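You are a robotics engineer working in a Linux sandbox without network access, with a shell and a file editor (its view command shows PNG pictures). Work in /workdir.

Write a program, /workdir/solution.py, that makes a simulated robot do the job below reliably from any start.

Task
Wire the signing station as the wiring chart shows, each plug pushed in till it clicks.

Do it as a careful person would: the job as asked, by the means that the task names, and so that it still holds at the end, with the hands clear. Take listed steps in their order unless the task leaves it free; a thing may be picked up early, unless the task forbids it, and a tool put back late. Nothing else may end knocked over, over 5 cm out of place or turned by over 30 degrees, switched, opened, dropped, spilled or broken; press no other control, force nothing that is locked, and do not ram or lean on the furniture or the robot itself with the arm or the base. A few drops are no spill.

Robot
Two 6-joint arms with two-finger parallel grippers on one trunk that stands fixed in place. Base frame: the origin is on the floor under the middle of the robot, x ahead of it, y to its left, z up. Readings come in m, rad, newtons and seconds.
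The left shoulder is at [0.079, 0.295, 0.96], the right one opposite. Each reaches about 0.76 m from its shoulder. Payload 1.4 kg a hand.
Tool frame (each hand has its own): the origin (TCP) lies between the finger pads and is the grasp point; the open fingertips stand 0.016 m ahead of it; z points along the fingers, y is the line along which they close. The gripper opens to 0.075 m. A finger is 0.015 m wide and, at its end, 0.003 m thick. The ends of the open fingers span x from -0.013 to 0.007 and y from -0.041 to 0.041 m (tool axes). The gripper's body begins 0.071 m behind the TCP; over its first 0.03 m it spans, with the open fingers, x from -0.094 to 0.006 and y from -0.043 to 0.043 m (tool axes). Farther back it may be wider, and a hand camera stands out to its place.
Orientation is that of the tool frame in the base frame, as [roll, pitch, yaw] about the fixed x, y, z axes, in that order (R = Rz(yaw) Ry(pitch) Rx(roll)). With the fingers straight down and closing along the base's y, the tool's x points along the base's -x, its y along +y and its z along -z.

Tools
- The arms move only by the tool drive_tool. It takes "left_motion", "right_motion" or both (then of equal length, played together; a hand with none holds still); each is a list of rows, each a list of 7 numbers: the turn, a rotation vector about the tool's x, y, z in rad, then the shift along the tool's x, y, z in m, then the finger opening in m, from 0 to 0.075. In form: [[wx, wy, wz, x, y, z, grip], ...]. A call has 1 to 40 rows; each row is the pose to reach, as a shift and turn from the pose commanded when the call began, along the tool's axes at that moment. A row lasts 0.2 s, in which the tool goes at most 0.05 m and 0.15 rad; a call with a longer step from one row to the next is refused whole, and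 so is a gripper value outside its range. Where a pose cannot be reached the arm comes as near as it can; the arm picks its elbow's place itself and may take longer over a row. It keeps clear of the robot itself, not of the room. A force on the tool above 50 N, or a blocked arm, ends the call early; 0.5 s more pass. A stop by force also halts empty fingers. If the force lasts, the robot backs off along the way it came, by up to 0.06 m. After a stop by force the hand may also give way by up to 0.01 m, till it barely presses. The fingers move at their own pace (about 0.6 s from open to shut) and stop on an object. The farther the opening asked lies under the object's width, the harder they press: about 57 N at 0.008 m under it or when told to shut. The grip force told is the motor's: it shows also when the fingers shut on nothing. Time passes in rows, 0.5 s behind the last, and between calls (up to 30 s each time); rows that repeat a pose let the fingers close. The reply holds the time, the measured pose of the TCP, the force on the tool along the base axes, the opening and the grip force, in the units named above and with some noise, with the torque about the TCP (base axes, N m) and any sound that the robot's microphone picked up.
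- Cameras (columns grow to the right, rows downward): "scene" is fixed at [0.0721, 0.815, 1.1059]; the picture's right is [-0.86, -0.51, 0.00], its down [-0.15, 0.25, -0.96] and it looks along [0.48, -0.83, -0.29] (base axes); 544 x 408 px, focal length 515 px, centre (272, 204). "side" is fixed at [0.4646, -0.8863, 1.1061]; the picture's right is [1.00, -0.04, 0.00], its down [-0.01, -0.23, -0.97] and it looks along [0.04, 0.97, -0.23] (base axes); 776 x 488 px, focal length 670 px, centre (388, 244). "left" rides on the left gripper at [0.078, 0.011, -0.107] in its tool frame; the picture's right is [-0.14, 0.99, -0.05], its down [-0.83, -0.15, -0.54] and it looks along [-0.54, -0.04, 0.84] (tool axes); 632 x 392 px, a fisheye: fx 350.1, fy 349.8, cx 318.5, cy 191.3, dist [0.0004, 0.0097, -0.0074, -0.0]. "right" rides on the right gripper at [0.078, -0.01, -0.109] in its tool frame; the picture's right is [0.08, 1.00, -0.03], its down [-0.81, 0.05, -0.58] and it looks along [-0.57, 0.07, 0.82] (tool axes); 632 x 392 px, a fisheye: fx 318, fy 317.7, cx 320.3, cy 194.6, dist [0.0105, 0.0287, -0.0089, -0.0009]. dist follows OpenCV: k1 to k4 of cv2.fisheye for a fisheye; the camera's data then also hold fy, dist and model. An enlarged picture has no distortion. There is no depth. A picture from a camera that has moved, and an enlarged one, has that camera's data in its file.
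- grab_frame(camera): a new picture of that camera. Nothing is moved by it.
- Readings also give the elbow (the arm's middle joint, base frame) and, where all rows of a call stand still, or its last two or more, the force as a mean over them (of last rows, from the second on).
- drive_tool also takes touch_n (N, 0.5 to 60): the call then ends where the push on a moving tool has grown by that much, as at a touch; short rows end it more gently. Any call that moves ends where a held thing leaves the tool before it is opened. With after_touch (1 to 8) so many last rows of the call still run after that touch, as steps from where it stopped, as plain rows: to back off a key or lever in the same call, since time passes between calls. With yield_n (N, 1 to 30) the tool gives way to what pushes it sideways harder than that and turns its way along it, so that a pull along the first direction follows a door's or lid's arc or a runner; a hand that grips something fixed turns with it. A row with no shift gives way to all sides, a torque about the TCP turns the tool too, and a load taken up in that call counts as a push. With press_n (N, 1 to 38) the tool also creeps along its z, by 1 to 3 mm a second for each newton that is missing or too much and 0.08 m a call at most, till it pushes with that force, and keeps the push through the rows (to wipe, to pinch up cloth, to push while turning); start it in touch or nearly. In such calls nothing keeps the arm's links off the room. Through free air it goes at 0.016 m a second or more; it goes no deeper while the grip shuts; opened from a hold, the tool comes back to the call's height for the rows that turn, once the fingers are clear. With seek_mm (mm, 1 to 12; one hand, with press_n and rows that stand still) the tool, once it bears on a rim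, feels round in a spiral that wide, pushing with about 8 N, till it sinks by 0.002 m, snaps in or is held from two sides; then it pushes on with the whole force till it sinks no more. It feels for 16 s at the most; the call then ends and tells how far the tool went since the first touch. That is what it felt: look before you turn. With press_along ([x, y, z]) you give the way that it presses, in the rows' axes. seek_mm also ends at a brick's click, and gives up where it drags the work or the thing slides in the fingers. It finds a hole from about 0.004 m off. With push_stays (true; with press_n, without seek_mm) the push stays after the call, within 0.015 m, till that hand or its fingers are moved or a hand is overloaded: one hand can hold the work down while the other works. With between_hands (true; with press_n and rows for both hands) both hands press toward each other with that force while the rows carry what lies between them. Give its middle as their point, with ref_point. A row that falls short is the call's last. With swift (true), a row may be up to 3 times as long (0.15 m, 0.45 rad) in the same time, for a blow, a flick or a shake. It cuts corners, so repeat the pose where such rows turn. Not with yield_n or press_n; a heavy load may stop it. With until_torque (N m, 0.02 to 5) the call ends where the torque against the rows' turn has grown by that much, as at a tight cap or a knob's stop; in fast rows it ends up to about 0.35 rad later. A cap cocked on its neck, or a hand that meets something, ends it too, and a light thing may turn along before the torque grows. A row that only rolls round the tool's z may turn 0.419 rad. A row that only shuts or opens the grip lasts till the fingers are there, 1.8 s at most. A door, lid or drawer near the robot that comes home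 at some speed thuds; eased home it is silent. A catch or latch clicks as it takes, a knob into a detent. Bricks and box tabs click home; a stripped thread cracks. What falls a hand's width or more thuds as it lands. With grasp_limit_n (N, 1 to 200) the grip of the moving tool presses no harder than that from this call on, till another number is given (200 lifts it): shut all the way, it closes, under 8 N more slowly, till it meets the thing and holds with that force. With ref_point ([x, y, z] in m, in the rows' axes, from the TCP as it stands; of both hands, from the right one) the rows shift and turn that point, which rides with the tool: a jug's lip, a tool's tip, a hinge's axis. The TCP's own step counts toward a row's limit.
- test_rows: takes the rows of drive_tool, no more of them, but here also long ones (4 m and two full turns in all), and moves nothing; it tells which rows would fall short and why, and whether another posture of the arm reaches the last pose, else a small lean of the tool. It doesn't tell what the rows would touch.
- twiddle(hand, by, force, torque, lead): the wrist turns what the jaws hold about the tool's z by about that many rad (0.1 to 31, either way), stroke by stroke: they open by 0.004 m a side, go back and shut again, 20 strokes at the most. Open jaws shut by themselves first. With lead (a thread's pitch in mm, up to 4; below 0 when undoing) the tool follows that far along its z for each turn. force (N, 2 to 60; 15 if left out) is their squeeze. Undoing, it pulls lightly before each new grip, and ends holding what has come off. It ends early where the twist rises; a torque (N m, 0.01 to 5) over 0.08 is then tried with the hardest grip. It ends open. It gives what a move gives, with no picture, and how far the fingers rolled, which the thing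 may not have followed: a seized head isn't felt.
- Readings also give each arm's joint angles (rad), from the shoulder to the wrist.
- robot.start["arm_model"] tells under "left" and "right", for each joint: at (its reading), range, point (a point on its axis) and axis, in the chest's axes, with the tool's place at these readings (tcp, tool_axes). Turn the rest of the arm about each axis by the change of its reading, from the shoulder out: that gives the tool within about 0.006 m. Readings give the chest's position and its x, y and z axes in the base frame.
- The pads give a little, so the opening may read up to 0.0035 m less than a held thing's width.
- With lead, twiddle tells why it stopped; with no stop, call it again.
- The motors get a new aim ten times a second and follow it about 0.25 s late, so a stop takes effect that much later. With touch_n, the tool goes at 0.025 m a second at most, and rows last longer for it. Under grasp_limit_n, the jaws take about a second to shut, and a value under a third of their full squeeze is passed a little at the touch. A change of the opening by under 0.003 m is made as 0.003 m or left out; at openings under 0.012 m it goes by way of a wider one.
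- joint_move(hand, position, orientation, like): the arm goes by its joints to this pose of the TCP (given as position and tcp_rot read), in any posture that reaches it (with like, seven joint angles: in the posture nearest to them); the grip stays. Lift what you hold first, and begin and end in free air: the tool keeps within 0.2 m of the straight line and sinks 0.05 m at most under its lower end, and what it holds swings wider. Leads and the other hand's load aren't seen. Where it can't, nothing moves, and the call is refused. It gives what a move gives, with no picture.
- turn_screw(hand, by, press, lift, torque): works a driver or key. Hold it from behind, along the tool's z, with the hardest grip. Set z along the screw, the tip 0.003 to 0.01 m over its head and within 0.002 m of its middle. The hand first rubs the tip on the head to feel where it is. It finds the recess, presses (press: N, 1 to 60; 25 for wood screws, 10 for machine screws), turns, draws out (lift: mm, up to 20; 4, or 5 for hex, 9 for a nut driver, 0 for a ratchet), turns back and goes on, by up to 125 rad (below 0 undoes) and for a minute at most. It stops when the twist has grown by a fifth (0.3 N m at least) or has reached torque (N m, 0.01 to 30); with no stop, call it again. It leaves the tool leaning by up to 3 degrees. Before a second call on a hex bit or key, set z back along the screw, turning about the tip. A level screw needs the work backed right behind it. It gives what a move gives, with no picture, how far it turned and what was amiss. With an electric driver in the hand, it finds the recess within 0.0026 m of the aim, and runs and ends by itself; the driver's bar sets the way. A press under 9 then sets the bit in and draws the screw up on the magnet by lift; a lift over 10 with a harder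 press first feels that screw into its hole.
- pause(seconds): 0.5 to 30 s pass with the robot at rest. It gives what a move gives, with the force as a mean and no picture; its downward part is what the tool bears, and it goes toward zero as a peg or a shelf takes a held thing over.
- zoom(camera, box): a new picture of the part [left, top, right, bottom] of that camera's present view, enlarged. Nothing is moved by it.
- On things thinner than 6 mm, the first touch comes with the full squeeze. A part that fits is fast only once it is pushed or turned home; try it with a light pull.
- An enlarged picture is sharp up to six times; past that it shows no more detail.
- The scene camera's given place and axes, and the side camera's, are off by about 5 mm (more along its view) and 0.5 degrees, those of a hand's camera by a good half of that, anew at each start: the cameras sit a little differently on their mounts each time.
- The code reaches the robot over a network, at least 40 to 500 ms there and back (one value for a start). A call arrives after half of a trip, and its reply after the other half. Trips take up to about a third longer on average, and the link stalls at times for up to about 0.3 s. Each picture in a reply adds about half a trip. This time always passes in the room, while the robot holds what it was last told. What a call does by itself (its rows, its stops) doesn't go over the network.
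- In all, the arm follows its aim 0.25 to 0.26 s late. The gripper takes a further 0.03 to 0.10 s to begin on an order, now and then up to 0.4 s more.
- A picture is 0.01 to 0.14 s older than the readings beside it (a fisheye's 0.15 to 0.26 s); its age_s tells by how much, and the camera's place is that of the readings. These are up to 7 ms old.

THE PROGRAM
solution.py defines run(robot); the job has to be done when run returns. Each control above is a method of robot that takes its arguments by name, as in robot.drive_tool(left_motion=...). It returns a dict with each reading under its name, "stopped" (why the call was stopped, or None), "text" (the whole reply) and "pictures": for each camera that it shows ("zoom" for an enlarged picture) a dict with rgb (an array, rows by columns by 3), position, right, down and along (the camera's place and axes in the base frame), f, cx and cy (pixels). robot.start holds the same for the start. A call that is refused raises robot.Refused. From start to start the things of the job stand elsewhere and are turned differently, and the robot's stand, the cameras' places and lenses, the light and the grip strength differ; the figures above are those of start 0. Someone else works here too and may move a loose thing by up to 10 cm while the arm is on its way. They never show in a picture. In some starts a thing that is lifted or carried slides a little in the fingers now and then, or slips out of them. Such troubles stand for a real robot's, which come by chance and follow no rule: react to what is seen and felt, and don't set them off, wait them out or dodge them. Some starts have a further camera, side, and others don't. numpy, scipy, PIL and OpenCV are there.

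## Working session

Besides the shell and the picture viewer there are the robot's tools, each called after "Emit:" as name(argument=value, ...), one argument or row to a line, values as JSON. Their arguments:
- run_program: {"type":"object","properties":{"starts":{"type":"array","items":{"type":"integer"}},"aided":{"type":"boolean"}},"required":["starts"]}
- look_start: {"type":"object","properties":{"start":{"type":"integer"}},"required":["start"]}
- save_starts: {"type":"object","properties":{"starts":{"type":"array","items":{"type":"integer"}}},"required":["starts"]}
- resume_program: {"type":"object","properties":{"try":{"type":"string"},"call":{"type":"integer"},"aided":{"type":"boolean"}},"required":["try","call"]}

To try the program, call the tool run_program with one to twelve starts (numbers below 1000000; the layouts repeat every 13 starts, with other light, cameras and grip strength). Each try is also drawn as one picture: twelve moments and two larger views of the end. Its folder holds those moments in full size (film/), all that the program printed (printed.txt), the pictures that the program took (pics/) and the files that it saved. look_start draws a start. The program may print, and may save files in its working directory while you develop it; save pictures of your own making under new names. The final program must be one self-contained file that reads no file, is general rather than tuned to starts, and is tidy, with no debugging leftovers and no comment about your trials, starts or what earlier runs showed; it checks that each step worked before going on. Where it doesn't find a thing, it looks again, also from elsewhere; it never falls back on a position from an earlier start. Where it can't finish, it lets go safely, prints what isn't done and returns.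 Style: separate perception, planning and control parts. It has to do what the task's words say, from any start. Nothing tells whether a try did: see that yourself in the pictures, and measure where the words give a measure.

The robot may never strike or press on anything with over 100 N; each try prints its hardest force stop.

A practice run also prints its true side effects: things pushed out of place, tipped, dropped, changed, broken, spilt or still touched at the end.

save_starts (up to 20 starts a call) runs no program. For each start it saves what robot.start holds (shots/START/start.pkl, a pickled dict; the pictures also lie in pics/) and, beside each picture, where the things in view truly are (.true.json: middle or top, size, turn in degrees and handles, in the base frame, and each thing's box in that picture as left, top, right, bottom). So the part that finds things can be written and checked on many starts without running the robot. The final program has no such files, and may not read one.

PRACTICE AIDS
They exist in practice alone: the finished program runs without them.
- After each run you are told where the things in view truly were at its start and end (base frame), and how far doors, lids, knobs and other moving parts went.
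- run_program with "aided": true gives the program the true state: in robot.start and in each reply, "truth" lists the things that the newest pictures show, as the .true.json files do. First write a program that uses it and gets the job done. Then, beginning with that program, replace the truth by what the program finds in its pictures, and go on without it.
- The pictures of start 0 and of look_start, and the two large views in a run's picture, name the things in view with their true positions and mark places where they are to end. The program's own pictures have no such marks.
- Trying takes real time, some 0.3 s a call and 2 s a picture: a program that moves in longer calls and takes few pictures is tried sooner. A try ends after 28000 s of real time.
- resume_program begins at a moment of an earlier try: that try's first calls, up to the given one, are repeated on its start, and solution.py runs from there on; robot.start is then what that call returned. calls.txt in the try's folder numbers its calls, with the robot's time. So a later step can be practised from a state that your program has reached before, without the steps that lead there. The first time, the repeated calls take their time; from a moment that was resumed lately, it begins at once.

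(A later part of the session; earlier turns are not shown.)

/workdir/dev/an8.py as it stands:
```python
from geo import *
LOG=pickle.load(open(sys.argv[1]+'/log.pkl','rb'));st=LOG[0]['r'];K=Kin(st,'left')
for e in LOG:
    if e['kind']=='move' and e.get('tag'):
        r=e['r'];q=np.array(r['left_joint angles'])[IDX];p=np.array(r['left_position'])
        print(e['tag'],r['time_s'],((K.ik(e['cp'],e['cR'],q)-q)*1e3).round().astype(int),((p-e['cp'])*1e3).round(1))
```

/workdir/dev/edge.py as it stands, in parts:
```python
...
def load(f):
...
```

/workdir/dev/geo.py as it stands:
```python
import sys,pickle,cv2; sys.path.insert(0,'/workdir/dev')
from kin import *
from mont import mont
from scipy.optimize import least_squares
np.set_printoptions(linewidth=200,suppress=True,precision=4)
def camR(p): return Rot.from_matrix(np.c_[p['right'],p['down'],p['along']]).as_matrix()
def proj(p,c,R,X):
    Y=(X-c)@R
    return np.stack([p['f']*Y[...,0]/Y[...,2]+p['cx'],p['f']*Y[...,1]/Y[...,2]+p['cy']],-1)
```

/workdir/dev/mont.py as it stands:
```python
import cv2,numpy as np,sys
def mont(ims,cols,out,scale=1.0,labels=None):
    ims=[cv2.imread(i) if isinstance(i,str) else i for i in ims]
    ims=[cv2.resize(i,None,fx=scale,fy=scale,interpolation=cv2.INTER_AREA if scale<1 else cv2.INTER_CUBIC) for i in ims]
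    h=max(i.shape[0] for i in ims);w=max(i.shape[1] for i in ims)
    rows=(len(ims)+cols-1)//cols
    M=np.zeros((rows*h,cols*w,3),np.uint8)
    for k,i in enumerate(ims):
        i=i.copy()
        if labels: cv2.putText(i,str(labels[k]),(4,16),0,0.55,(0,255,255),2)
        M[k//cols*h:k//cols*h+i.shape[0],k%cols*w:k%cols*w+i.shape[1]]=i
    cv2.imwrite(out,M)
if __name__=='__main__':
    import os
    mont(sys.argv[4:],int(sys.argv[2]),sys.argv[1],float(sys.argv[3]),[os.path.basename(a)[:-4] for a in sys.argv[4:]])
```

Emit:
run_program(
  starts=[1,2,3,5,7,9,11,12],
  aided=true,
)

```text
start 1: the program ran to its end; ended at 17 s after 14 calls; force stops 0; side effects: none; picture: runs/007_start1/film.png
truly, at the start (base frame, m): white lead middle [0.256, 0.164, 0.744]; white plug middle [0.418, 0.098, 0.747], turned -87.0 degrees; white plug middle [0.32, 0.322, 0.747], turned -73.0 degrees; yellow lead middle [0.395, 0.175, 0.745]; yellow plug middle [0.466, 0.181, 0.748], turned -35.0 degrees; yellow plug middle [0.444, 0.231, 0.748], turned -86.0 degrees; red lead middle [0.311, -0.232, 0.745]; red plug middle [0.367, -0.066, 0.748], turned -78.0 degrees; red plug middle [0.452, -0.286, 0.747], turned -40.0 degrees; blue lead middle [0.337, -0.089, 0.745]; blue plug middle [0.43, -0.057, 0.749], turned -110.0 degrees; blue plug middle [0.376, -0.178, 0.749], turned -127.0 degrees
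truly, at the end (base frame, m): white lead middle [0.256, 0.164, 0.744]; white plug middle [0.418, 0.098, 0.747], turned -87.0 degrees; white plug middle [0.32, 0.322, 0.747], turned -73.0 degrees; yellow lead middle [0.395, 0.175, 0.745]; yellow plug middle [0.466, 0.181, 0.748], turned -35.0 degrees; yellow plug middle [0.444, 0.231, 0.748], turned -86.0 degrees; red lead middle [0.311, -0.232, 0.745]; red plug middle [0.367, -0.066, 0.748], turned -78.0 degrees; red plug middle [0.452, -0.286, 0.747], turned -40.0 degrees; blue lead middle [0.337, -0.089, 0.745]; blue plug middle [0.43, -0.057, 0.749], turned -110.0 degrees; blue plug middle [0.376, -0.178, 0.749], turned -127.0 degrees; tumbler middle [0.514, 0.541, 0.788], turned 145.0 degrees; wiring chart middle [0.754, 0.128, 0.916], turned -83.0 degrees; driftwood bird sculpture middle [0.688, 0.49, 0.939], turned -58.0 degrees; spray bottle middle [0.744, -0.346, 0.877], turned 64.0 degrees

start 2: the program ran to its end; ended at 19 s after 14 calls; force stops 0; side effects: none; picture: runs/007_start2/film.png
truly, at the start (base frame, m): white lead middle [0.316, 0.133, 0.752]; white plug middle [0.322, -0.052, 0.755], turned -142.0 degrees; white plug middle [0.446, 0.152, 0.755], turned -143.0 degrees; yellow lead middle [0.361, 0.065, 0.752]; yellow plug middle [0.388, -0.006, 0.755], turned -113.0 degrees; yellow plug middle [0.429, 0.04, 0.755], turned -159.0 degrees; red lead middle [0.262, -0.211, 0.752]; red plug middle [0.43, -0.128, 0.755], turned -105.0 degrees; red plug middle [0.318, -0.387, 0.755], turned -129.0 degrees; blue lead middle [0.377, -0.231, 0.753]; blue plug middle [0.456, -0.243, 0.756], turned -136.0 degrees; blue plug middle [0.402, -0.323, 0.756], turned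 -147.0 degrees; tumbler middle [0.645, -0.429, 0.796], turned 89.0 degrees
truly, at the end (base frame, m): white lead middle [0.316, 0.133, 0.752]; white plug middle [0.322, -0.052, 0.755], turned -142.0 degrees; white plug middle [0.446, 0.152, 0.755], turned -143.0 degrees; yellow lead middle [0.361, 0.065, 0.752]; yellow plug middle [0.388, -0.006, 0.755], turned -113.0 degrees; yellow plug middle [0.429, 0.04, 0.755], turned -159.0 degrees; red lead middle [0.262, -0.211, 0.752]; red plug middle [0.43, -0.128, 0.755], turned -105.0 degrees; red plug middle [0.318, -0.387, 0.755], turned -129.0 degrees; blue lead middle [0.377, -0.231, 0.753]; blue plug middle [0.456, -0.243, 0.756], turned -136.0 degrees; blue plug middle [0.402, -0.323, 0.756], turned -147.0 degrees; wiring chart middle [0.731, -0.128, 0.908], turned -102.0 degrees; tumbler middle [0.645, -0.429, 0.796], turned 89.0 degrees

start 3: the program ran to its end; ended at 21 s after 14 calls; force stops 0; side effects: none; picture: runs/007_start3/film.png
truly, at the start (base frame, m): white lead middle [0.287, 0.313, 0.739]; white plug middle [0.444, 0.196, 0.742], turned -87.0 degrees; white plug middle [0.374, 0.437, 0.742], turned -93.0 degrees; yellow lead middle [0.349, 0.331, 0.739]; yellow plug middle [0.423, 0.301, 0.742], turned -72.0 degrees; yellow plug middle [0.416, 0.397, 0.742], turned -71.0 degrees; red lead middle [0.432, 0.011, 0.739]; red plug middle [0.541, 0.152, 0.742], turned -134.0 degrees; red plug middle [0.505, -0.142, 0.742], turned -68.0 degrees; blue lead middle [0.457, -0.014, 0.741]; blue plug middle [0.523, 0.021, 0.743], turned -106.0 degrees; blue plug middle [0.536, -0.031, 0.743], turned -64.0 degrees; toilet cleaner bottle middle [0.681, -0.33, 0.87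], turned -167.0 degrees
truly, at the end (base frame, m): white lead middle [0.287, 0.313, 0.739]; white plug middle [0.444, 0.196, 0.742], turned -87.0 degrees; white plug middle [0.374, 0.437, 0.742], turned -93.0 degrees; yellow lead middle [0.349, 0.331, 0.739]; yellow plug middle [0.423, 0.301, 0.742], turned -72.0 degrees; yellow plug middle [0.416, 0.397, 0.742], turned -71.0 degrees; red lead middle [0.432, 0.011, 0.739]; red plug middle [0.541, 0.152, 0.742], turned -134.0 degrees; red plug middle [0.505, -0.142, 0.742], turned -68.0 degrees; blue lead middle [0.457, -0.014, 0.741]; blue plug middle [0.523, 0.021, 0.743], turned -106.0 degrees; blue plug middle [0.536, -0.031, 0.743], turned -64.0 degrees; toilet cleaner bottle middle [0.681, -0.33, 0.87], turned -167.0 degrees; wiring chart middle [0.817, 0.178, 0.896], turned -77.0 degrees; tumbler middle [0.392, 0.667, 0.782], turned 18.0 degrees

start 5: the program ran to its end; ended at 18 s after 14 calls; force stops 0; side effects: none; picture: runs/007_start5/film.png
truly, at the start (base frame, m): white lead middle [0.443, 0.164, 0.751]; white plug middle [0.465, -0.013, 0.754], turned -121.0 degrees; white plug middle [0.544, 0.257, 0.754], turned -108.0 degrees; yellow lead middle [0.337, 0.105, 0.752]; yellow plug middle [0.363, 0.021, 0.755], turned -144.0 degrees; yellow plug middle [0.415, 0.085, 0.755], turned -136.0 degrees; red lead middle [0.253, -0.175, 0.751]; red plug middle [0.443, -0.093, 0.754], turned -104.0 degrees; red plug middle [0.262, -0.369, 0.754], turned -130.0 degrees; blue lead middle [0.348, -0.242, 0.752]; blue plug middle [0.421, -0.291, 0.756], turned -162.0 degrees; blue plug middle [0.34, -0.325, 0.756], turned -144.0 degrees
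truly, at the end (base frame, m): white lead middle [0.443, 0.164, 0.751]; white plug middle [0.465, -0.013, 0.754], turned -121.0 degrees; white plug middle [0.544, 0.257, 0.754], turned -108.0 degrees; yellow lead middle [0.337, 0.105, 0.752]; yellow plug middle [0.363, 0.021, 0.755], turned -144.0 degrees; yellow plug middle [0.415, 0.085, 0.755], turned -136.0 degrees; red lead middle [0.253, -0.175, 0.751]; red plug middle [0.443, -0.093, 0.754], turned -104.0 degrees; red plug middle [0.262, -0.369, 0.754], turned -130.0 degrees; blue lead middle [0.348, -0.242, 0.752]; blue plug middle [0.421, -0.291, 0.756], turned -162.0 degrees; blue plug middle [0.34, -0.325, 0.756], turned -144.0 degrees; wiring chart middle [0.753, -0.13, 0.909], turned -102.0 degrees; driftwood bird sculpture middle [0.648, -0.452, 0.946], turned 99.0 degrees

start 7: the program ran to its end; ended at 19 s after 14 calls; force stops 0; side effects: none; picture: runs/007_start7/film.png
truly, at the start (base frame, m): white lead middle [0.323, 0.366, 0.747]; white plug middle [0.341, 0.181, 0.75], turned -114.0 degrees; white plug middle [0.484, 0.414, 0.75], turned -152.0 degrees; yellow lead middle [0.356, 0.306, 0.747]; yellow plug middle [0.397, 0.238, 0.75], turned -105.0 degrees; yellow plug middle [0.448, 0.327, 0.75], turned -108.0 degrees; red lead middle [0.306, -0.072, 0.747]; red plug middle [0.402, 0.119, 0.75], turned -61.0 degrees; red plug middle [0.409, -0.155, 0.75], turned -42.0 degrees; blue lead middle [0.351, 0.027, 0.748]; blue plug middle [0.443, 0.038, 0.751], turned -122.0 degrees; blue plug middle [0.385, -0.058, 0.751], turned -120.0 degrees
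truly, at the end (base frame, m): white lead middle [0.323, 0.366, 0.747]; white plug middle [0.341, 0.181, 0.75], turned -114.0 degrees; white plug middle [0.484, 0.414, 0.75], turned -152.0 degrees; yellow lead middle [0.356, 0.306, 0.747]; yellow plug middle [0.397, 0.238, 0.75], turned -105.0 degrees; yellow plug middle [0.448, 0.327, 0.75], turned -108.0 degrees; red lead middle [0.306, -0.072, 0.747]; red plug middle [0.402, 0.119, 0.75], turned -61.0 degrees; red plug middle [0.409, -0.155, 0.75], turned -42.0 degrees; blue lead middle [0.351, 0.027, 0.748]; blue plug middle [0.443, 0.038, 0.751], turned -122.0 degrees; blue plug middle [0.385, -0.058, 0.751], turned -120.0 degrees; wiring chart middle [0.788, 0.188, 0.899], turned -84.0 degrees; cream cleaner middle [0.744, -0.236, 0.852], turned 148.0 degrees

start 9: the program ran to its end; ended at 19 s after 14 calls; force stops 0; side effects: none; picture: runs/007_start9/film.png
truly, at the start (base frame, m): white lead middle [0.317, 0.118, 0.744]; white plug middle [0.382, -0.064, 0.747], turned -98.0 degrees; white plug middle [0.452, 0.302, 0.747], turned -73.0 degrees; yellow lead middle [0.372, 0.039, 0.745]; yellow plug middle [0.466, 0.008, 0.748], turned -96.0 degrees; yellow plug middle [0.42, 0.07, 0.748], turned -98.0 degrees; red lead middle [0.217, -0.224, 0.744]; red plug middle [0.351, -0.131, 0.747], turned -105.0 degrees; red plug middle [0.321, -0.378, 0.747], turned -118.0 degrees; blue lead middle [0.314, -0.204, 0.745]; blue plug middle [0.386, -0.166, 0.749], turned -106.0 degrees; blue plug middle [0.383, -0.276, 0.749], turned -111.0 degrees; model motor car middle [0.699, 0.417, 0.827], turned 109.0 degrees; wiring chart middle [0.729, -0.175, 0.908], turned -98.0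 degrees
truly, at the end (base frame, m): white lead middle [0.317, 0.118, 0.744]; white plug middle [0.382, -0.064, 0.747], turned -98.0 degrees; white plug middle [0.452, 0.302, 0.747], turned -73.0 degrees; yellow lead middle [0.372, 0.039, 0.745]; yellow plug middle [0.466, 0.008, 0.748], turned -96.0 degrees; yellow plug middle [0.42, 0.07, 0.748], turned -98.0 degrees; red lead middle [0.217, -0.224, 0.744]; red plug middle [0.351, -0.131, 0.747], turned -105.0 degrees; red plug middle [0.321, -0.378, 0.747], turned -118.0 degrees; blue lead middle [0.314, -0.204, 0.745]; blue plug middle [0.386, -0.166, 0.749], turned -106.0 degrees; blue plug middle [0.383, -0.276, 0.749], turned -111.0 degrees; model motor car middle [0.699, 0.417, 0.827], turned 109.0 degrees; wiring chart middle [0.729, -0.175, 0.908], turned -98.0 degrees; toilet cleaner bottle middle [0.617, -0.553, 0.875], turned -61.0 degrees

start 11: the program ran to its end; ended at 17 s after 14 calls; force stops 0; side effects: none; picture: runs/007_start11/film.png
truly, at the start (base frame, m): white lead middle [0.223, 0.285, 0.735]; white plug middle [0.321, 0.134, 0.738], turned -86.0 degrees; white plug middle [0.351, 0.381, 0.738], turned -123.0 degrees; yellow lead middle [0.33, 0.277, 0.735]; yellow plug middle [0.398, 0.245, 0.739], turned -85.0 degrees; yellow plug middle [0.409, 0.329, 0.739], turned -75.0 degrees; red lead middle [0.275, -0.13, 0.735]; red plug middle [0.35, 0.028, 0.738], turned -76.0 degrees; red plug middle [0.428, -0.241, 0.738], turned -62.0 degrees; blue lead middle [0.365, -0.084, 0.736]; blue plug middle [0.398, 0.01, 0.74], turned -48.0 degrees; blue plug middle [0.436, -0.075, 0.74], turned -25.0 degrees; water jug middle [0.637, -0.384, 0.837],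 turned -152.0 degrees; wiring chart middle [0.715, 0.211, 0.893], turned -74.0 degrees
truly, at the end (base frame, m): white lead middle [0.223, 0.285, 0.735]; white plug middle [0.321, 0.134, 0.738], turned -86.0 degrees; white plug middle [0.351, 0.381, 0.738], turned -123.0 degrees; yellow lead middle [0.33, 0.277, 0.735]; yellow plug middle [0.398, 0.245, 0.739], turned -85.0 degrees; yellow plug middle [0.409, 0.329, 0.739], turned -75.0 degrees; red lead middle [0.275, -0.13, 0.735]; red plug middle [0.35, 0.028, 0.738], turned -76.0 degrees; red plug middle [0.428, -0.241, 0.738], turned -62.0 degrees; blue lead middle [0.365, -0.084, 0.736]; blue plug middle [0.398, 0.01, 0.74], turned -48.0 degrees; blue plug middle [0.436, -0.075, 0.74], turned -25.0 degrees; wiring chart middle [0.715, 0.211, 0.893], turned -74.0 degrees; water jug middle [0.637, -0.384, 0.837], turned -152.0 degrees; oven cleaner can middle [0.64, 0.556, 0.84], turned 103.0 degrees; driftwood bird sculpture middle [0.726, -0.191, 0.93], turned 3.0 degrees

start 12: the program ran to its end; ended at 17 s after 14 calls; force stops 0; side effects: none; picture: runs/007_start12/film.png
truly, at the start (base frame, m): white lead middle [0.296, 0.126, 0.741]; white plug middle [0.451, 0.019, 0.743], turned -69.0 degrees; white plug middle [0.379, 0.277, 0.743], turned -65.0 degrees; yellow lead middle [0.358, 0.146, 0.741]; yellow plug middle [0.426, 0.114, 0.744], turned -71.0 degrees; yellow plug middle [0.429, 0.199, 0.744], turned -87.0 degrees; red lead middle [0.304, -0.139, 0.741]; red plug middle [0.415, -0.018, 0.743], turned -101.0 degrees; red plug middle [0.442, -0.269, 0.743], turned -96.0 degrees; blue lead middle [0.362, -0.168, 0.741]; blue plug middle [0.373, -0.089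, 0.745], turned -52.0 degrees; blue plug middle [0.461, -0.153, 0.745], turned -62.0 degrees
truly, at the end (base frame, m): white lead middle [0.296, 0.126, 0.741]; white plug middle [0.451, 0.019, 0.743], turned -69.0 degrees; white plug middle [0.379, 0.277, 0.743], turned -65.0 degrees; yellow lead middle [0.358, 0.146, 0.741]; yellow plug middle [0.426, 0.114, 0.744], turned -71.0 degrees; yellow plug middle [0.429, 0.199, 0.744], turned -87.0 degrees; red lead middle [0.304, -0.139, 0.741]; red plug middle [0.415, -0.018, 0.743], turned -101.0 degrees; red plug middle [0.442, -0.269, 0.743], turned -96.0 degrees; blue lead middle [0.362, -0.168, 0.741]; blue plug middle [0.373, -0.089, 0.745], turned -52.0 degrees; blue plug middle [0.461, -0.153, 0.745], turned -62.0 degrees; vacuum flask middle [0.795, 0.31, 0.871], turned 81.0 degrees
```

```bash
cd /workdir; python3 dev/an8.py runs/007_start1;python3 dev/an8.py runs/007_start7; python3 - <<'E'
import sys; sys.path.insert(0,'dev')
from geo import *
ims=[]
for s,ids in ((2,(0,3)),(3,(0,2)),(9,(1,2))):
    LOG=pickle.load(open(f'runs/007_start{s}/log.pkl','rb'))
    P=[e['pic'] for e in LOG if e['kind']=='pic']
    ims+=[P[i]['rgb'][::-1,::-1,::-1][110:].copy() for i in ids]
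print([e['r']['text'][-200:] for e in LOG if e.get('tag')=='jm'][0])
mont(ims,3,'v/a.png',.9)
E
```

```text
jm 10.7 [ -2  10 -22  54  15  28] [ 5.7 -3.3 -0.3]
p 12.3 [ -2  10 -20  16  15  16] [-3.1 -1.9 -2.4]
jm 13.2 [ -6  14 -27 -19   9   2] [-13.2  -1.1  -4.1]
p 14.8 [ -6  12 -18  -7   9   0] [-7.5 -2.  -1.6]
jm 15.6 [ -6  12 -20 -21   3 -10] [-11.5  -1.4  -2.2]
p 17.2 [ -6  12 -15 -11   3 -10] [-7.4 -2.  -1. ]
jm 11.7 [ -4  12 -22  51  13  20] [ 4.9 -3.4 -0.2]
p 13.4 [ -3  12 -19  14  12   8] [-2.6 -1.9 -1.2]
jm 14.3 [ -6  12 -23 -25   6  -6] [-13.   -0.9  -3.8]
p 16.0 [ -6  12 -16 -11   6  -6] [-7.7 -1.5 -1.5]
jm 17.0 [ -4  13 -24 -19   0  -9] [-12.1   0.1  -2.8]
p 18.6 [ -4  13 -20 -11   0  -9] [-8.5 -0.5 -1.2]
t angles: [0.309, -0.347, 0.0, 2.433, 0.199, 1.564, 0.002]
right_elbow: [-0.0069, -0.3209, 1.2079]
chest position: [-0.0001, -0.0, 0.96]
chest axes: [[1.0, 0.0, 0.0], [0.0, 1.0, 0.0], [0.0, 0.0, 1.0]]
```

View /workdir/v/a.png

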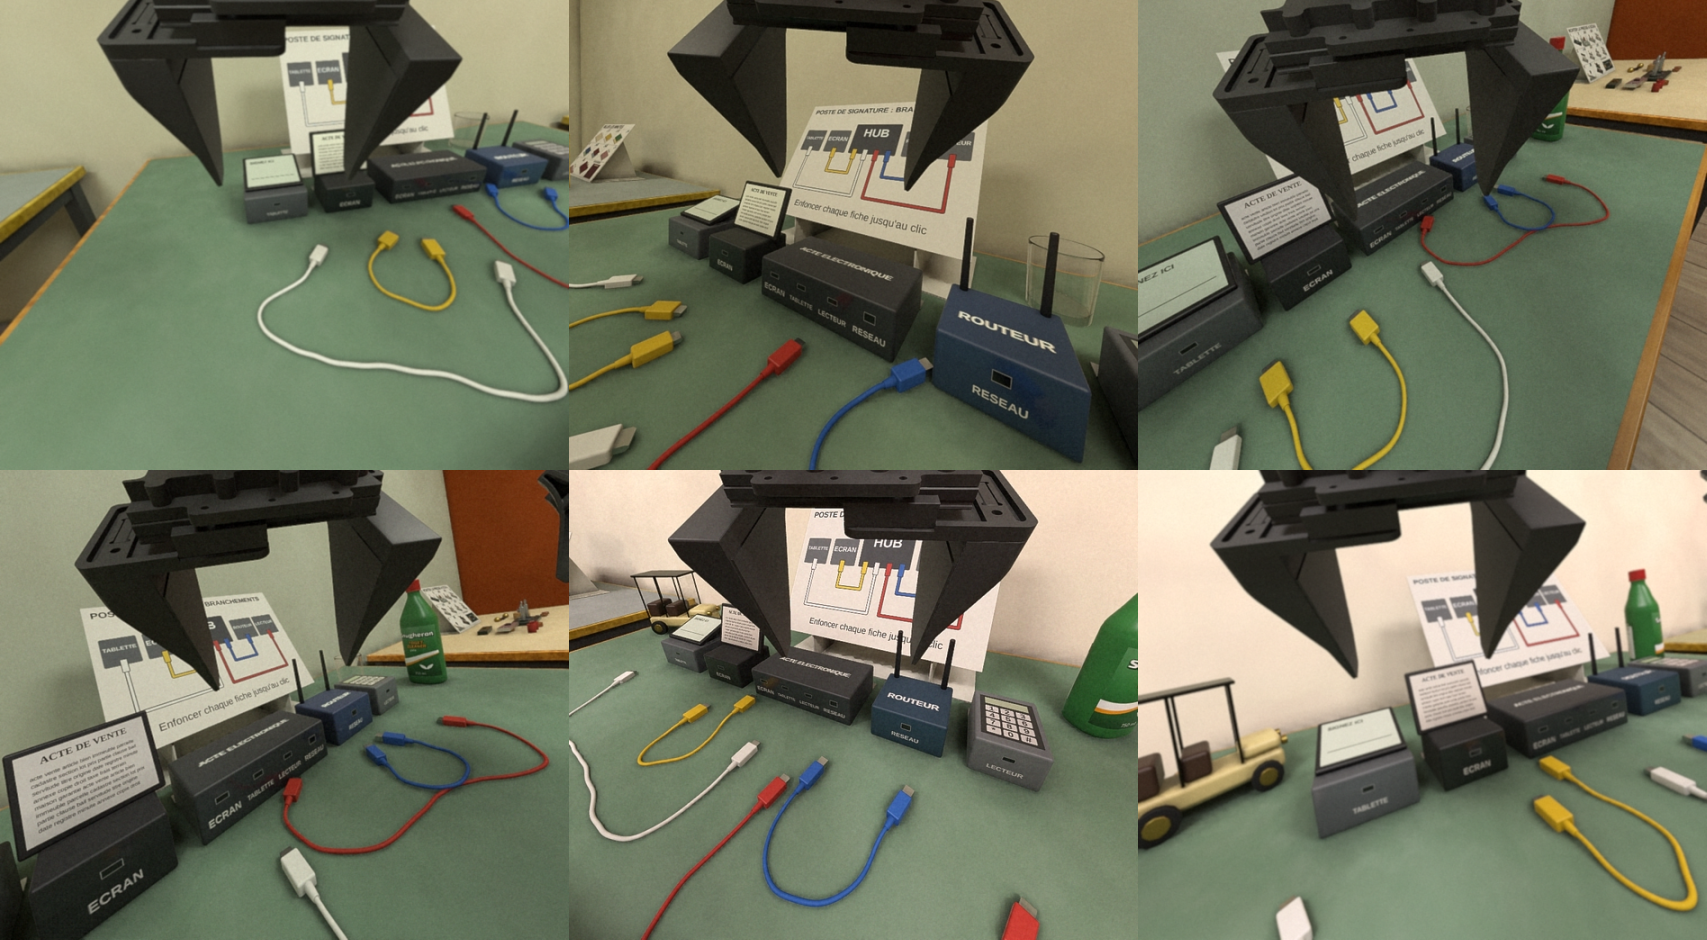

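```bash
cd /workdir; mkdir -p dev/src; cat > dev/src/a_geom.py <<'E'
"""Wires the signing station as its chart shows, pushing every plug in till it clicks.

The arms' own readings are degrees off, so the hand cameras calibrate them against the row of
devices, and all planning is done in the station frame: its origin lies on the table under the
middle of the hub's front, x points into the sockets, y to the left and z up.
"""
import itertools
from dataclasses import dataclass

import cv2
import numpy as np
from scipy import ndimage
from scipy.spatial.transform import Rotation

# ======================================================================================
# Geometry
# ======================================================================================

X, Y, Z = np.eye(3)


def rotation(vector):
    return cv2.Rodrigues(np.asarray(vector, float))[0]


def frame(axes=np.eye(3), origin=(0, 0, 0)):
    pose = np.eye(4)
    pose[:3, :3], pose[:3, 3] = axes, origin
    return pose


def inverse(pose):
    return frame(pose[:3, :3].T, -pose[:3, :3].T @ pose[:3, 3])


def apply(pose, points):
    return np.asarray(points, float) @ pose[:3, :3].T + pose[:3, 3]


def shifted(pose, shift):
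    return frame(pose[:3, :3], pose[:3, 3] + shift)


def nudged(pose, step):
    """The pose shifted by step[:3] and turned about its own origin by step[3:]."""
    return frame(rotation(step[3:6]) @ pose[:3, :3], pose[:3, 3] + step[:3])


def difference(pose, other):
    """The step that nudges `other` onto `pose`."""
    turn = Rotation.from_matrix(pose[:3, :3] @ other[:3, :3].T).as_rotvec()
    return np.r_[pose[:3, 3] - other[:3, 3], turn]


def squared_up(axes):
    return Rotation.from_matrix(np.asarray(axes, float)).as_matrix()


def unit(vectors):
    return vectors / np.maximum(np.linalg.norm(vectors, axis=-1, keepdims=True), 1e-12)


def heading(pose):
    return np.arctan2(pose[1, 0], pose[0, 0])


def grid(*ticks):
    return np.stack(np.meshgrid(*map(np.atleast_1d, ticks), indexing="ij"), -1).astype(float)


def cloud(*ticks):
    return grid(*ticks).reshape(-1, len(ticks))


def behind_box(points, eye, low, high):
    """Tells for each point whether the box lies between it and the eye."""
    ray = eye - points
    ray = np.where(np.abs(ray) < 1e-9, 1e-9, ray)
    a, b = (low - points) / ray, (high - points) / ray
    enter, leave = np.minimum(a, b).max(-1), np.maximum(a, b).min(-1)
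    return (leave > np.maximum(enter, 0)) & (enter < 1)


def box_outline(low, high, radius, eye, spacing):
    """Samples of a rounded box's outline as the eye sees it: rows of (point, along, outward)."""
    samples = [np.zeros((0, 3, 3))]
    for axis, side_a, side_b in itertools.product(range(3), (-1, 1), (-1, 1)):
        across, sides = [(axis + 1) % 3, (axis + 2) % 3], np.array([side_a, side_b])
        core = np.where(sides > 0, high[across] - radius, low[across] + radius)
        view = unit((eye[across] - core) * sides)
        if view[0] * view[1] >= 0:
            continue
        first, last = low[axis] + 1.5 * radius, high[axis] - 1.5 * radius
        edge = np.zeros((max(2, int((last - first) / spacing) + 1), 3, 3))
        edge[:, 0, axis] = np.linspace(first, last, len(edge))
        edge[:, 1, axis] = 1
        edge[:, 2, across] = np.abs(view[::-1]) * sides
        edge[:, 0, across] = core + radius * edge[:, 2, across]
        samples.append(edge)
    return np.concatenate(samples)


class Kinematics:
    """One arm as its motors report it."""

    JOINTS = [0, 1, 3, 4, 5, 6]

    def __init__(self, start, side):
        model = start["arm_model"][side]
        chest = np.array(start["chest position"])
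        self.rest = np.array(model["at"])[self.JOINTS]
        self.axes = unit(np.array(model["axis"])[self.JOINTS])
        self.points = np.array(model["point"])[self.JOINTS] + chest
        self.limits = np.array(model["range"])[self.JOINTS].T
        self.tool = frame(squared_up(np.transpose(model["tool_axes"])), model["tcp"] + chest)

    def forward(self, joints):
        """The tool's pose in the base frame, and its Jacobian."""
        pose, axes, points = np.eye(4), [], []
        for axis, point, angle in zip(self.axes, self.points, joints - self.rest):
            axes.append(pose[:3, :3] @ axis)
            points.append(apply(pose, point))
            turn = rotation(axis * angle)
            pose = pose @ frame(turn, point - turn @ point)
        pose = pose @ self.tool
        return pose, np.c_[np.cross(axes, pose[:3, 3] - points), axes].T

    def solve(self, pose, joints, forward=None):
        """The joint angles near `joints` that bring the tool to the pose, or nearest to it."""
        for _ in range(60):
            reached, jacobian = (forward or self.forward)(joints)
            miss = difference(pose, reached)
            if np.abs(miss).max() < 1e-6:
                break
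            step = np.linalg.solve(jacobian.T @ jacobian + 1e-5 * np.eye(6), jacobian.T @ miss)
            joints = np.clip(joints + step / max(1, np.abs(step).max() / 0.3), *self.limits)
        return joints


E
cat > dev/src/b_shapes.py <<'E'
# ======================================================================================
# Shapes of the equipment (m, before the station's own scale, which is measured)
# ======================================================================================

# Left to right: tablet, screen, hub, router, reader. Middle (y), width, depth, height.
DEVICES = np.array([(0.313, 0.114, 0.09, 0.05), (0.18, 0.094, 0.07, 0.05), (0.0, 0.2, 0.1, 0.05),
                    (-0.184, 0.102, 0.09, 0.05), (-0.303, 0.078, 0.1, 0.05)])
DEVICE_RADIUS = 0.003
SOCKET_Y = np.array([0.313, 0.18, 0.075, 0.025, -0.025, -0.075, -0.184, -0.303])
SOCKET_Z = 0.033
SOCKET_KINDS = ["usb", "video", "video", "usb", "usb", "network", "network", "usb"]
SOCKET_SIZES = {"usb": (0.013, 0.0055), "video": (0.015, 0.0055), "network": (0.0127, 0.009)}
SOCKET_RIM = 0.0005

# A finger in slices along the tool's z: z, least x, greatest x, thickness.
FINGER = np.array([(0.016, -0.005, 0.004, 0.002), (0.0, -0.018, 0.006, 0.0055),
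                   (-0.02, -0.033, 0.007, 0.013), (-0.045, -0.06, 0.009, 0.025),
                   (-0.06, -0.094, 0.012, 0.03)])
PALM = [cloud((-0.094, 0.012), (-0.055, 0.055), (-0.05, -0.09)),
        cloud((-0.08, -0.015), (-0.035, 0.035), (-0.09, -0.16))]
FULLY_OPEN = 0.075


def device_boxes():
    return [(np.array([0, y - width / 2, 0]), np.array([depth, y + width / 2, height]))
            for y, width, depth, height in DEVICES]


def finger_parts(gap):
    """Corner points of convex pieces that make up both fingers, in the tool frame."""
    return [np.array([(x, side * (gap / 2 + y), z) for z, back, front, thick in FINGER[k:k + 2]
                      for x in (back, front) for y in (0, thick)])
            for side in (1, -1) for k in range(len(FINGER) - 1)]


E
cat > dev/src/c_percept.py <<'E'
# ======================================================================================
# Perception
# ======================================================================================


def camera_frame(data):
    return frame(squared_up(np.c_[data["right"], data["down"], data["along"]]), data["position"])


class Picture:
    """An enlarged (pinhole) picture of a hand camera. Calibration.locate gives it its poses."""

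    def __init__(self, data, side, joints, gap, mount):
        self.rgb = np.asarray(data["rgb"], np.float32)
        self.focal, self.centre = data["f"], np.array([data["cx"], data["cy"]]) - 0.5
        self.side, self.joints, self.gap, self.mount = side, joints, gap, mount
        self.camera = self.tool = None
        self.sockets = []
        hand = self.silhouette(finger_parts(gap) + PALM, mount)
        self.free = np.pad(1 - hand[1:-1, 1:-1], 1)
        self.room = cv2.distanceTransform(self.free, cv2.DIST_L2, 3)
        self.table_colour = self.find_table_colour()
        smooth = cv2.GaussianBlur(self.rgb, (0, 0), 1)
        self.balanced = smooth * (np.float32([0.8, 1, 0.8]) / self.table_colour)
        red, green, blue = cv2.split(self.balanced)
        self.table = np.clip((green - np.maximum(red, blue)) / 0.14, 0, 1)

    def find_table_colour(self):
        """The commonest colour in the half of the picture that faces away from the hand."""
        pixels = cv2.resize(self.rgb[:len(self.rgb) // 2], (48, 24), interpolation=cv2.INTER_AREA)
        pixels = pixels.reshape(-1, 3) + 1
        greenness = pixels[:, 1] - pixels[:, ::2].mean(1)
        greenness[pixels.max(1) > 2 * pixels.min(1)] = 0
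        return np.median(pixels[greenness >= 0.6 * np.percentile(greenness, 90).clip(0)], 0)

    def project(self, points, camera=None):
        """Pixels and depths of points, given in the frame in which `camera` is."""
        local = apply(inverse(self.camera if camera is None else camera), points)
        depth = local[..., 2]
        return self.focal * local[..., :2] / np.maximum(depth, 1e-3)[..., None] + self.centre, depth

    def silhouette(self, parts, camera=None):
        mask = np.zeros(self.rgb.shape[:2], np.uint8)
        for part in parts:
            pixels = np.clip(self.project(part, camera)[0], -2e4, 2e4).round().astype(np.int32)
            cv2.fillConvexPoly(mask, cv2.convexHull(pixels), 1)
        return mask

    def normals(self, samples, camera):
        """Pixels, depths and outward directions in the picture of an outline's samples."""
        pixels, depth = self.project(samples[:, 0], camera)
        along, out = (self.project(samples[:, 0] + 1e-4 * samples[:, k], camera)[0] - pixels
                      for k in (1, 2))
        normal = unit(along)[:, ::-1] * (1, -1)
        return pixels, depth, normal * np.sign((normal * out).sum(1, keepdims=True))

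    def slopes(self, points, normals, camera):
        """How many pixels each point's image moves along its normal as the point moves."""
        local = apply(inverse(camera), points)
        inward = -(normals * local[:, :2]).sum(1) / local[:, 2]
        return (np.c_[normals, inward] * self.focal / local[:, 2:]) @ camera[:3, :3].T


def sample(image, pixels):
    """The image's values at pixels of any array shape; zero outside the picture."""
    flat = np.clip(pixels, -9, 9999).astype(np.float32).reshape(-1, 2)
    padded = np.pad(flat, ((0, 1024 - len(flat) % 1024), (0, 0))).reshape(-1, 1024, 2)
    values = cv2.remap(image, padded, None, cv2.INTER_LINEAR)
    return values.reshape(-1, *image.shape[2:])[:len(flat)].reshape(pixels.shape[:-1] + image.shape[2:])


def find_edges(picture, outside, pixels, normals, reach):
    """Seeks along each normal where the map `outside` (0 to 1) rises.

    Returns the offsets in pixels, and which of them were found.
    """
    steps = np.arange(-np.ceil(reach.max(initial=0)) - 5, np.ceil(reach.max(initial=0)) + 5.1, 0.5)
    across = normals[:, ::-1] * (1, -1)
    lines = pixels[:, None] + steps[:, None] * normals[:, None]
    strips = lines[:, :, None] + np.arange(-2, 3)[:, None] * across[:, None, None]
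    visible = sample(picture.room, lines) > 3
    rise = 10 * ndimage.gaussian_filter1d(sample(outside, strips).mean(2), 4, axis=1, order=1)
    nearness = np.exp(-(steps / reach[:, None]) ** 2) * (np.abs(steps) <= reach[:, None] + 1)
    rows, rough = np.arange(len(pixels)), (rise * nearness * visible).argmax(1)
    change = ndimage.gaussian_filter1d(sample(picture.rgb, strips).mean(2), 2, axis=1, order=1)
    change = np.linalg.norm(change, axis=2)
    best = (change * np.exp(-((steps - steps[rough, None]) / 5) ** 4)).argmax(1).clip(1, len(steps) - 2)
    before, peak, after = (change[rows, best + k] for k in (-1, 0, 1))
    offsets = steps[best] + 0.25 * (before - after) / np.minimum(before - 2 * peak + after, -1e-6)
    found = (rise[rows, rough] > 0.15) & (peak >= before) & (peak >= after)
    return offsets, found & visible[rows, best] & visible[rows, rough]


def station_outline(eye):
    """The parts of the devices' outlines that stand out against the table."""
    boxes, pieces = device_boxes(), []
    for low, high in boxes:
        samples = box_outline(low - 0.01 * Z, high, DEVICE_RADIUS, eye, 0.003)
        pieces.append(samples[(samples[:, 0, 2] > 0.003) & (samples[:, 0, 0] < 0.05)])
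        feet = [(p, Y, -X) for p in cloud(0, np.arange(low[1] + 0.005, high[1] - 0.004, 0.004), 0)]
        for y, out in ((low[1], -Y), (high[1], Y)):
            feet += [(p, X, out) for p in cloud(np.arange(0.005, 0.05, 0.004), y, 0)]
        pieces.append(np.array(feet))
    samples = np.concatenate(pieces)
    beside = samples[:, 0] + 0.002 * samples[:, 2]
    ground = eye + (beside - eye) * (eye[2] / np.maximum(eye[2] - beside[:, 2:], 1e-3))
    shown = ground[:, 0] < 0.12
    for low, high in boxes:
        shown &= ~behind_box(ground, eye, low + 3e-4, high - 3e-4)
        shown &= ~behind_box(samples[:, 0], eye, low + 0.0012, high - 0.0012)
    return samples[shown]


def find_socket(picture, camera, scale, index, reach, free):
    """The pixel of a socket's middle (a dark hole in a light rim), or None."""
    cell, half = 0.0002, np.array(SOCKET_SIZES[SOCKET_KINDS[index]]) / 2
    middle = np.array([0, SOCKET_Y[index], SOCKET_Z])
    radius = np.round((half + 0.002) / cell).astype(int)
    margin = int(reach / cell) + 2
    face = grid(0, *(np.arange(-r, r + 1) * cell for r in radius + margin))[0]
    pixels, depth = picture.project((face + middle) * scale, camera)
    facing = unit(middle * scale - camera[:3, 3])[0]
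    if depth.min() < 0.05 or picture.focal / depth.mean() * facing < 1500:
        return None
    seen = sample(free.astype(np.float32), pixels)
    grey = np.log(sample(picture.rgb, pixels).mean(2) + 8)
    grey -= grey.mean()
    beyond = (np.abs(face[margin:-margin, margin:-margin, 1:]) - half).max(2)
    hole, socket = (np.clip(0.5 - (beyond - edge) / cell, 0, 1) for edge in (0, SOCKET_RIM))
    blur = depth.mean() / picture.focal / cell
    basis = [cv2.GaussianBlur(part.astype(np.float32), (0, 0), blur)
             for part in (np.ones_like(hole), hole, socket - hole)]

    def total(image, pattern):
        return cv2.matchTemplate(image, pattern, cv2.TM_CCORR).astype(float)

    gram = np.moveaxis([[total(seen, a * b) for a in basis] for b in basis], (0, 1), (2, 3))
    sums = np.stack([total(seen * grey, part) for part in basis], -1)
    shades = np.linalg.solve(gram + 0.01 * np.eye(3), sums[..., None])[..., 0]
    flat = sums[..., 0] ** 2 / (gram[..., 0, 0] + 0.01)
    score = ((shades * sums).sum(2) - flat) / (total(seen * grey ** 2, basis[0]) - flat + 1)
    score *= (shades[..., 2] > shades[..., 1]) & (gram[..., 0, 2] > 0.6 * basis[2].sum())
    i, j = np.unravel_index(score.argmax(), score.shape)
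    around = np.pad(score, 1)[i:i + 3, j:j + 3]
    if around[1, 1] < 0.45 or around.min() <= 0:
        return None
    fine = [(a - c) / (2 * (a - 2 * b + c) - 1e-12) for a, b, c in (around[:, 1], around[1])]
    offset = np.r_[0, np.array([i, j]) + fine - margin] * cell
    return picture.project((middle + offset) * scale, camera)[0]


def search_station(picture, camera, spread, scale):
    """The camera pose, within the covariance `spread`, under which the devices fit best."""
    red, green, blue = cv2.split(picture.balanced)
    shade = picture.balanced.mean(2)
    plain = (1 - picture.table) * np.clip((1.1 - shade) / 0.3, 0, 1)
    dark = (1 - picture.table) * np.clip((0.75 - shade) / 0.2, 0, 1)
    navy = np.clip((blue - red) / (blue + 0.1) / 0.2 - 0.75, 0, 1)
    lit = np.clip((shade - 1) / 0.2, 0, 1)
    fronts, tops, ground = [], [], []
    for low, high in device_boxes():
        ys = np.linspace(low[1] + 0.005, high[1] - 0.005, int((high[1] - low[1]) / 0.015))
        fronts.append(cloud(0, ys, (0.005, 0.043)))
        tops.append(cloud((0.015, 0.03), ys, high[2]))
        ground += [cloud((-0.006, -0.025), ys, 0), cloud(0.003, (low[1] - 0.008, high[1] + 0.008), 0)]
    screen = cloud(0.062, DEVICES[1, 0] + np.linspace(-0.035, 0.035, 5), (0.07, 0.09, 0.11))
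    cues = [(picture.table, np.concatenate(ground)), (plain, np.r_[fronts[0], fronts[4]]),
            (dark * (1 - navy), np.concatenate(fronts[1:3] + tops[1:3])),
            (navy, np.r_[fronts[3], tops[3]]), (lit, screen)]
    random, root = np.random.default_rng(0), np.linalg.cholesky(spread + 1e-10 * np.eye(6))
    draws = 1.3 * random.normal(size=(6000, 6))
    for noise in 0.6 * 0.75 ** np.arange(14):
        steps = draws @ root.T
        axes = (Rotation.from_rotvec(steps[:, 3:]).as_matrix() @ camera[:3, :3]).astype(np.float32)
        score = -(draws ** 2).sum(1)
        for cue, points in cues:
            local = (points * scale - (camera[:3, 3] + steps[:, None, :3])).astype(np.float32) @ axes
            pixels = picture.focal * local[..., :2] / np.maximum(local[..., 2:], 1e-3) + picture.centre
            score += sample((2.5 * cue - 1.5) * picture.free, pixels).sum(1)
        order = np.argsort(-score)
        draws = np.repeat(draws[order[:100]], 10, 0)
        draws[1:] += noise * random.normal(size=(len(draws) - 1, 6))
    return steps[order[0]], score[order[0]]


class Calibration:
    """A Kalman filter over the station's place and scale and the errors of both arms.

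    Each arm has joint offsets, joint errors that grow with the angle, and an offset and lean of
    its camera. The play in the joints is estimated anew for every picture.
    """

    STATION = np.array([0.55, 0.0, 0.742, 0.0, 1.02])
    STATION_SPREAD = [0.04, 0.12, 0.01, 0.17, 0.035]
    ARM_SPREAD = [0.03, 0.03, 0.04, 0.06, 0.06, 0.05] + [0.015] * 6 + [0.001] * 3 + [0.006] * 3
    PLAY = np.array([0.003, 0.002, 0.003, 0.003, 0.003, 0.003])
    TYPICAL_JOINTS = np.array([0.2, 0.5, 1.9, 0.4, 1.7, 0.2])

    def __init__(self, arms):
        self.arms = arms
        count = len(self.ARM_SPREAD)
        self.slots = {side: np.r_[:5, 5 + k * count:5 + (k + 1) * count] for k, side in enumerate(arms)}
        self.state = np.r_[self.STATION, np.zeros(2 * count)]
        precision = np.diag(np.array(self.STATION_SPREAD + 2 * self.ARM_SPREAD) ** -2.0)
        for side, arm in arms.items():
            tip = arm.forward(self.TYPICAL_JOINTS)[1][:3] / 0.007
            offsets = self.slots[side][5:11]
            precision[np.ix_(offsets, offsets)] += tip.T @ tip
        self.spread = np.linalg.inv(precision)

    @property
    def scale(self):
        return self.state[4]

    @property
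    def station(self):
        """The station frame in the base frame."""
        return frame(rotation(self.state[3] * Z), self.state[:3])

    def forward(self, side, joints, values=None):
        """The tool's true pose in the station frame at these readings, and its Jacobian."""
        values = np.r_[self.state[self.slots[side]], np.zeros(6)] if values is None else values
        station, offsets, gains, lean, play = np.split(values, [5, 11, 17, 23])
        pose, jacobian = self.arms[side].forward(
            joints + offsets + gains * (joints - self.TYPICAL_JOINTS) + play)
        base = inverse(frame(rotation(station[3] * Z), station[:3]))
        return base @ pose @ nudged(np.eye(4), lean), np.kron(np.eye(2), base[:3, :3]) @ jacobian

    def camera(self, picture, values):
        """The camera's pose, and how it and the scale change with the values."""
        def place(v):
            return self.forward(picture.side, picture.joints, v)[0] @ picture.mount
        pose = place(values)
        steps = 1e-6 * np.eye(len(values))
        change = np.transpose([difference(place(values + step), pose) for step in steps])
        return pose, np.vstack([change, steps[4]]) / 1e-6

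    def locate(self, picture, covered=(), taken=()):
        """Sets the picture's true poses, and learns from it if it shows enough of the station.

        `covered` are convex parts in the tool frame that hide the view, `taken` plugged sockets.
        """
        slots = np.r_[self.slots[picture.side], len(self.state) + np.arange(6)]
        state = np.r_[self.state, np.zeros(6)]
        spread = np.pad(self.spread, (0, 6))
        spread[-6:, -6:] = np.diag(self.PLAY ** 2)
        own = spread[np.ix_(slots, slots)]
        camera, change = self.camera(picture, state[slots])
        picture.camera, picture.tool = camera, camera @ inverse(picture.mount)
        free = (picture.room > 0.006 * picture.focal) & (picture.silhouette(covered, picture.mount) == 0)
        doubt = (change @ own @ change.T)[:6, :6]
        shift = np.zeros(len(slots))
        if np.trace(doubt[3:, 3:]) > 0.02 ** 2:
            step, picture.score = search_station(picture, camera, doubt, self.scale)
            for _ in range(3):
                reached, change = self.camera(picture, state[slots] + shift)
                wanted = difference(nudged(camera, step), reached) + change[:6] @ shift
                shift = own @ change[:6].T @ np.linalg.solve(change[:6] @ own @ change[:6].T, wanted)
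        sockets = {}
        for stage, reach in enumerate((0.008, 0.005, 0.003, 0.002, 0.0015)):
            camera, change = self.camera(picture, state[slots] + shift)
            scale = self.scale + shift[4]
            if stage in (1, 3):
                sockets = {k: find_socket(picture, camera, scale, k, reach, free)
                           for k in range(len(SOCKET_Y)) if k not in taken}
                sockets = {k: pixel for k, pixel in sockets.items() if pixel is not None}
            slopes, misses, errors, sought = self.measure(picture, camera, scale, reach, sockets, free)
            slopes = slopes @ change
            misses = misses + slopes @ shift
            for _ in range(4):
                left = misses - slopes @ shift
                weights = errors ** -2.0 / (1 + (left / (reach / 3)) ** 2) ** 2
                precision = slopes.T @ (weights[:, None] * slopes)
                shift = np.linalg.solve(precision + np.linalg.inv(own), slopes.T @ (weights * misses))
        fitting = np.sum(np.abs(left) < 0.001)
        picture.stats = fitting, len(left), sought, shift @ np.linalg.solve(own, shift), shift[-6:]
        if fitting < max(10, 0.4 * sought) and not (sockets and fitting >= 0.4 * sought):
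            return False
        gain = spread[:, slots] @ np.linalg.inv(own)
        self.state = (state + gain @ shift)[:-6]
        spread -= gain @ (own - np.linalg.inv(precision + np.linalg.inv(own))) @ gain.T
        self.spread = (spread + spread.T)[:-6, :-6] / 2
        picture.tool = self.forward(picture.side, picture.joints, state[slots] + shift)[0]
        picture.camera, picture.sockets = picture.tool @ picture.mount, sockets
        return True

    @staticmethod
    def measure(picture, camera, scale, reach, sockets, free):
        """How far (m) the seen edges and sockets lie from the expected ones.

        Returns their slopes by camera pose and scale, the misses, their errors, and how many were
        sought.
        """
        samples = station_outline(camera[:3, 3] / scale)
        samples[:, 0] *= scale
        pixels, depth, normals = picture.normals(samples, camera)
        shown = (depth > 0.05) & (sample(free.astype(np.float32), pixels) > 0.99)
        points, pixels, depth, normals = samples[shown, 0], pixels[shown], depth[shown], normals[shown]
        offsets, found = find_edges(picture, picture.table, pixels, normals,
                                    np.maximum(reach * picture.focal / depth, 2))
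        rows = [(*row, 0.001) for row in zip(points[found], normals[found], offsets[found])]
        for index, pixel in sockets.items():
            middle = np.array([0, SOCKET_Y[index], SOCKET_Z]) * scale
            offset = pixel - picture.project(middle, camera)[0]
            rows += [(middle, normal, offset @ normal, 0.0001) for normal in np.eye(2)]
        if not rows:
            return np.zeros((0, 7)), np.zeros(0), np.zeros(0), shown.sum()
        points, normals, offsets, errors = map(np.array, zip(*rows))
        slopes = picture.slopes(points, normals, camera)
        per_metre = np.linalg.norm(slopes, axis=1)
        slopes = unit(slopes)
        slopes = np.c_[-slopes, np.cross(slopes, points - camera[:3, 3]), (slopes * points).sum(1) / scale]
        return slopes, offsets / per_metre, errors * np.hypot(1, 1500 / per_metre), shown.sum()


E
cat > dev/build.sh <<'E'
#!/bin/bash
# build.sh [extra.py ...] : concatenates dev/src into dev/sol.py, and (with extras) into solution.py
cd /workdir; cat dev/src/*.py > dev/sol.py; cat dev/sol.py "$@" > solution.py
E
chmod +x dev/build.sh; dev/build.sh
cat > dev/t1.py <<'E'
import sys,pickle,time; sys.path.insert(0,'dev')
from sol import *
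from mont import mont
np.set_printoptions(linewidth=200,suppress=True,precision=3)
def oldload(f):
    LOG=pickle.load(open(f,'rb'));st=LOG[0]['r'];K={s:Kinematics(st,s) for s in ('left','right')};P=[];last={}
    for e in LOG:
        if e['kind']=='move': last[e['side']]=e['r']
        if e['kind']=='pic' and e['box'] is not None and e['cam'] in K:
            s=e['cam'];mount=inverse(K[s].tool)@camera_frame(st['pictures'][s])
            q=K[s].solve(camera_frame(e['pic'])@inverse(mount),np.array(last[s][s+'_joint angles'])[Kinematics.JOINTS])
            P.append(Picture(e['pic'],s,q,last[s][s+'_finger_gap'],mount));P[-1].tag=e['tag']
    return st,K,P
def overlay(p,scale):
    im=(255*(p.rgb[...,::-1]/255.)**.7).astype(np.uint8).copy()
    S=station_outline(p.camera[:3,3]/scale);u,d=p.project(np.r_[S[:,0],np.c_[0*SOCKET_Y,SOCKET_Y,0*SOCKET_Y+SOCKET_Z]]*scale)
    for a in u[d>.03]: cv2.circle(im,tuple(np.clip(a,-99,999).round().astype(int)),1,(0,255,255),-1)
    for a in dict(p.sockets).values(): cv2.circle(im,tuple(a.round().astype(int)),3,(0,0,255),1)
    return im[::-1,::-1].copy()
if __name__=='__main__':
    ims=[]
    for s in (1,2,3,5,7,9,11,12):
        st,K,P=oldload(f'runs/007_start{s}/log.pkl');C=Calibration(K);t=time.time();o=[]
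        for p in P:
            ok=C.locate(p);o.append(f"{ok} sc{getattr(p,'score',0):.0f} {p.stats[0]}/{p.stats[1]}/{p.stats[2]} m{p.stats[3]:.0f}")
        print(s,' | '.join(o),C.state[:5],np.sqrt(C.spread[4,4]).round(4),round(time.time()-t,1));ims.append(overlay(P[s%2],C.scale)[200:480])
    mont(ims,3,'v/a.png',.8)
E
export OMP_NUM_THREADS=1 OPENBLAS_NUM_THREADS=1; python3 dev/t1.py
```

```text
1 True sc117 197/253/289 m3 | True sc124 171/250/276 m3 | True sc145 171/214/272 m2 | True sc142 158/203/229 m1 [0.51  0.035 0.749 0.153 1.007] 0.0079 1.1
2 True sc106 155/214/249 m5 | True sc120 190/253/308 m3 | True sc108 129/162/191 m0 | True sc122 176/216/242 m1 [ 0.49  -0.128  0.748 -0.207  1.004] 0.0093 1.0
3 True sc101 132/146/215 m6 | True sc96 127/193/222 m4 | True sc102 104/137/206 m0 | True sc103 122/156/184 m1 [0.545 0.151 0.749 0.251 0.996] 0.0135 1.1
5 True sc92 175/206/227 m4 | True sc114 201/256/318 m3 | True sc113 145/165/180 m1 | True sc125 164/207/249 m1 [ 0.508 -0.117  0.751 -0.221  0.999] 0.0089 1.1
7 True sc99 206/271/308 m3 | True sc81 147/213/246 m2 | True sc106 163/195/243 m1 | True sc100 141/190/212 m1 [0.527 0.139 0.749 0.11  1.011] 0.0089 1.1
9 True sc98 183/241/280 m2 | True sc124 238/279/318 m8 | True sc120 165/202/230 m4 | True sc118 149/214/242 m3 [ 0.488 -0.082  0.75  -0.102  1.004] 0.0078 1.1
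11 True sc97 160/186/309 m7 | True sc71 126/193/260 m1 | True sc80 97/118/198 m3 | True sc85 135/176/220 m1 [0.47  0.124 0.74  0.151 1.002] 0.0096 1.1
12 True sc117 203/270/295 m1 | True sc113 175/254/280 m2 | True sc144 189/224/248 m2 | True sc144 183/230/250 m1 [0.54  0.009 0.744 0.082 1.009] 0.0077 1.0
```

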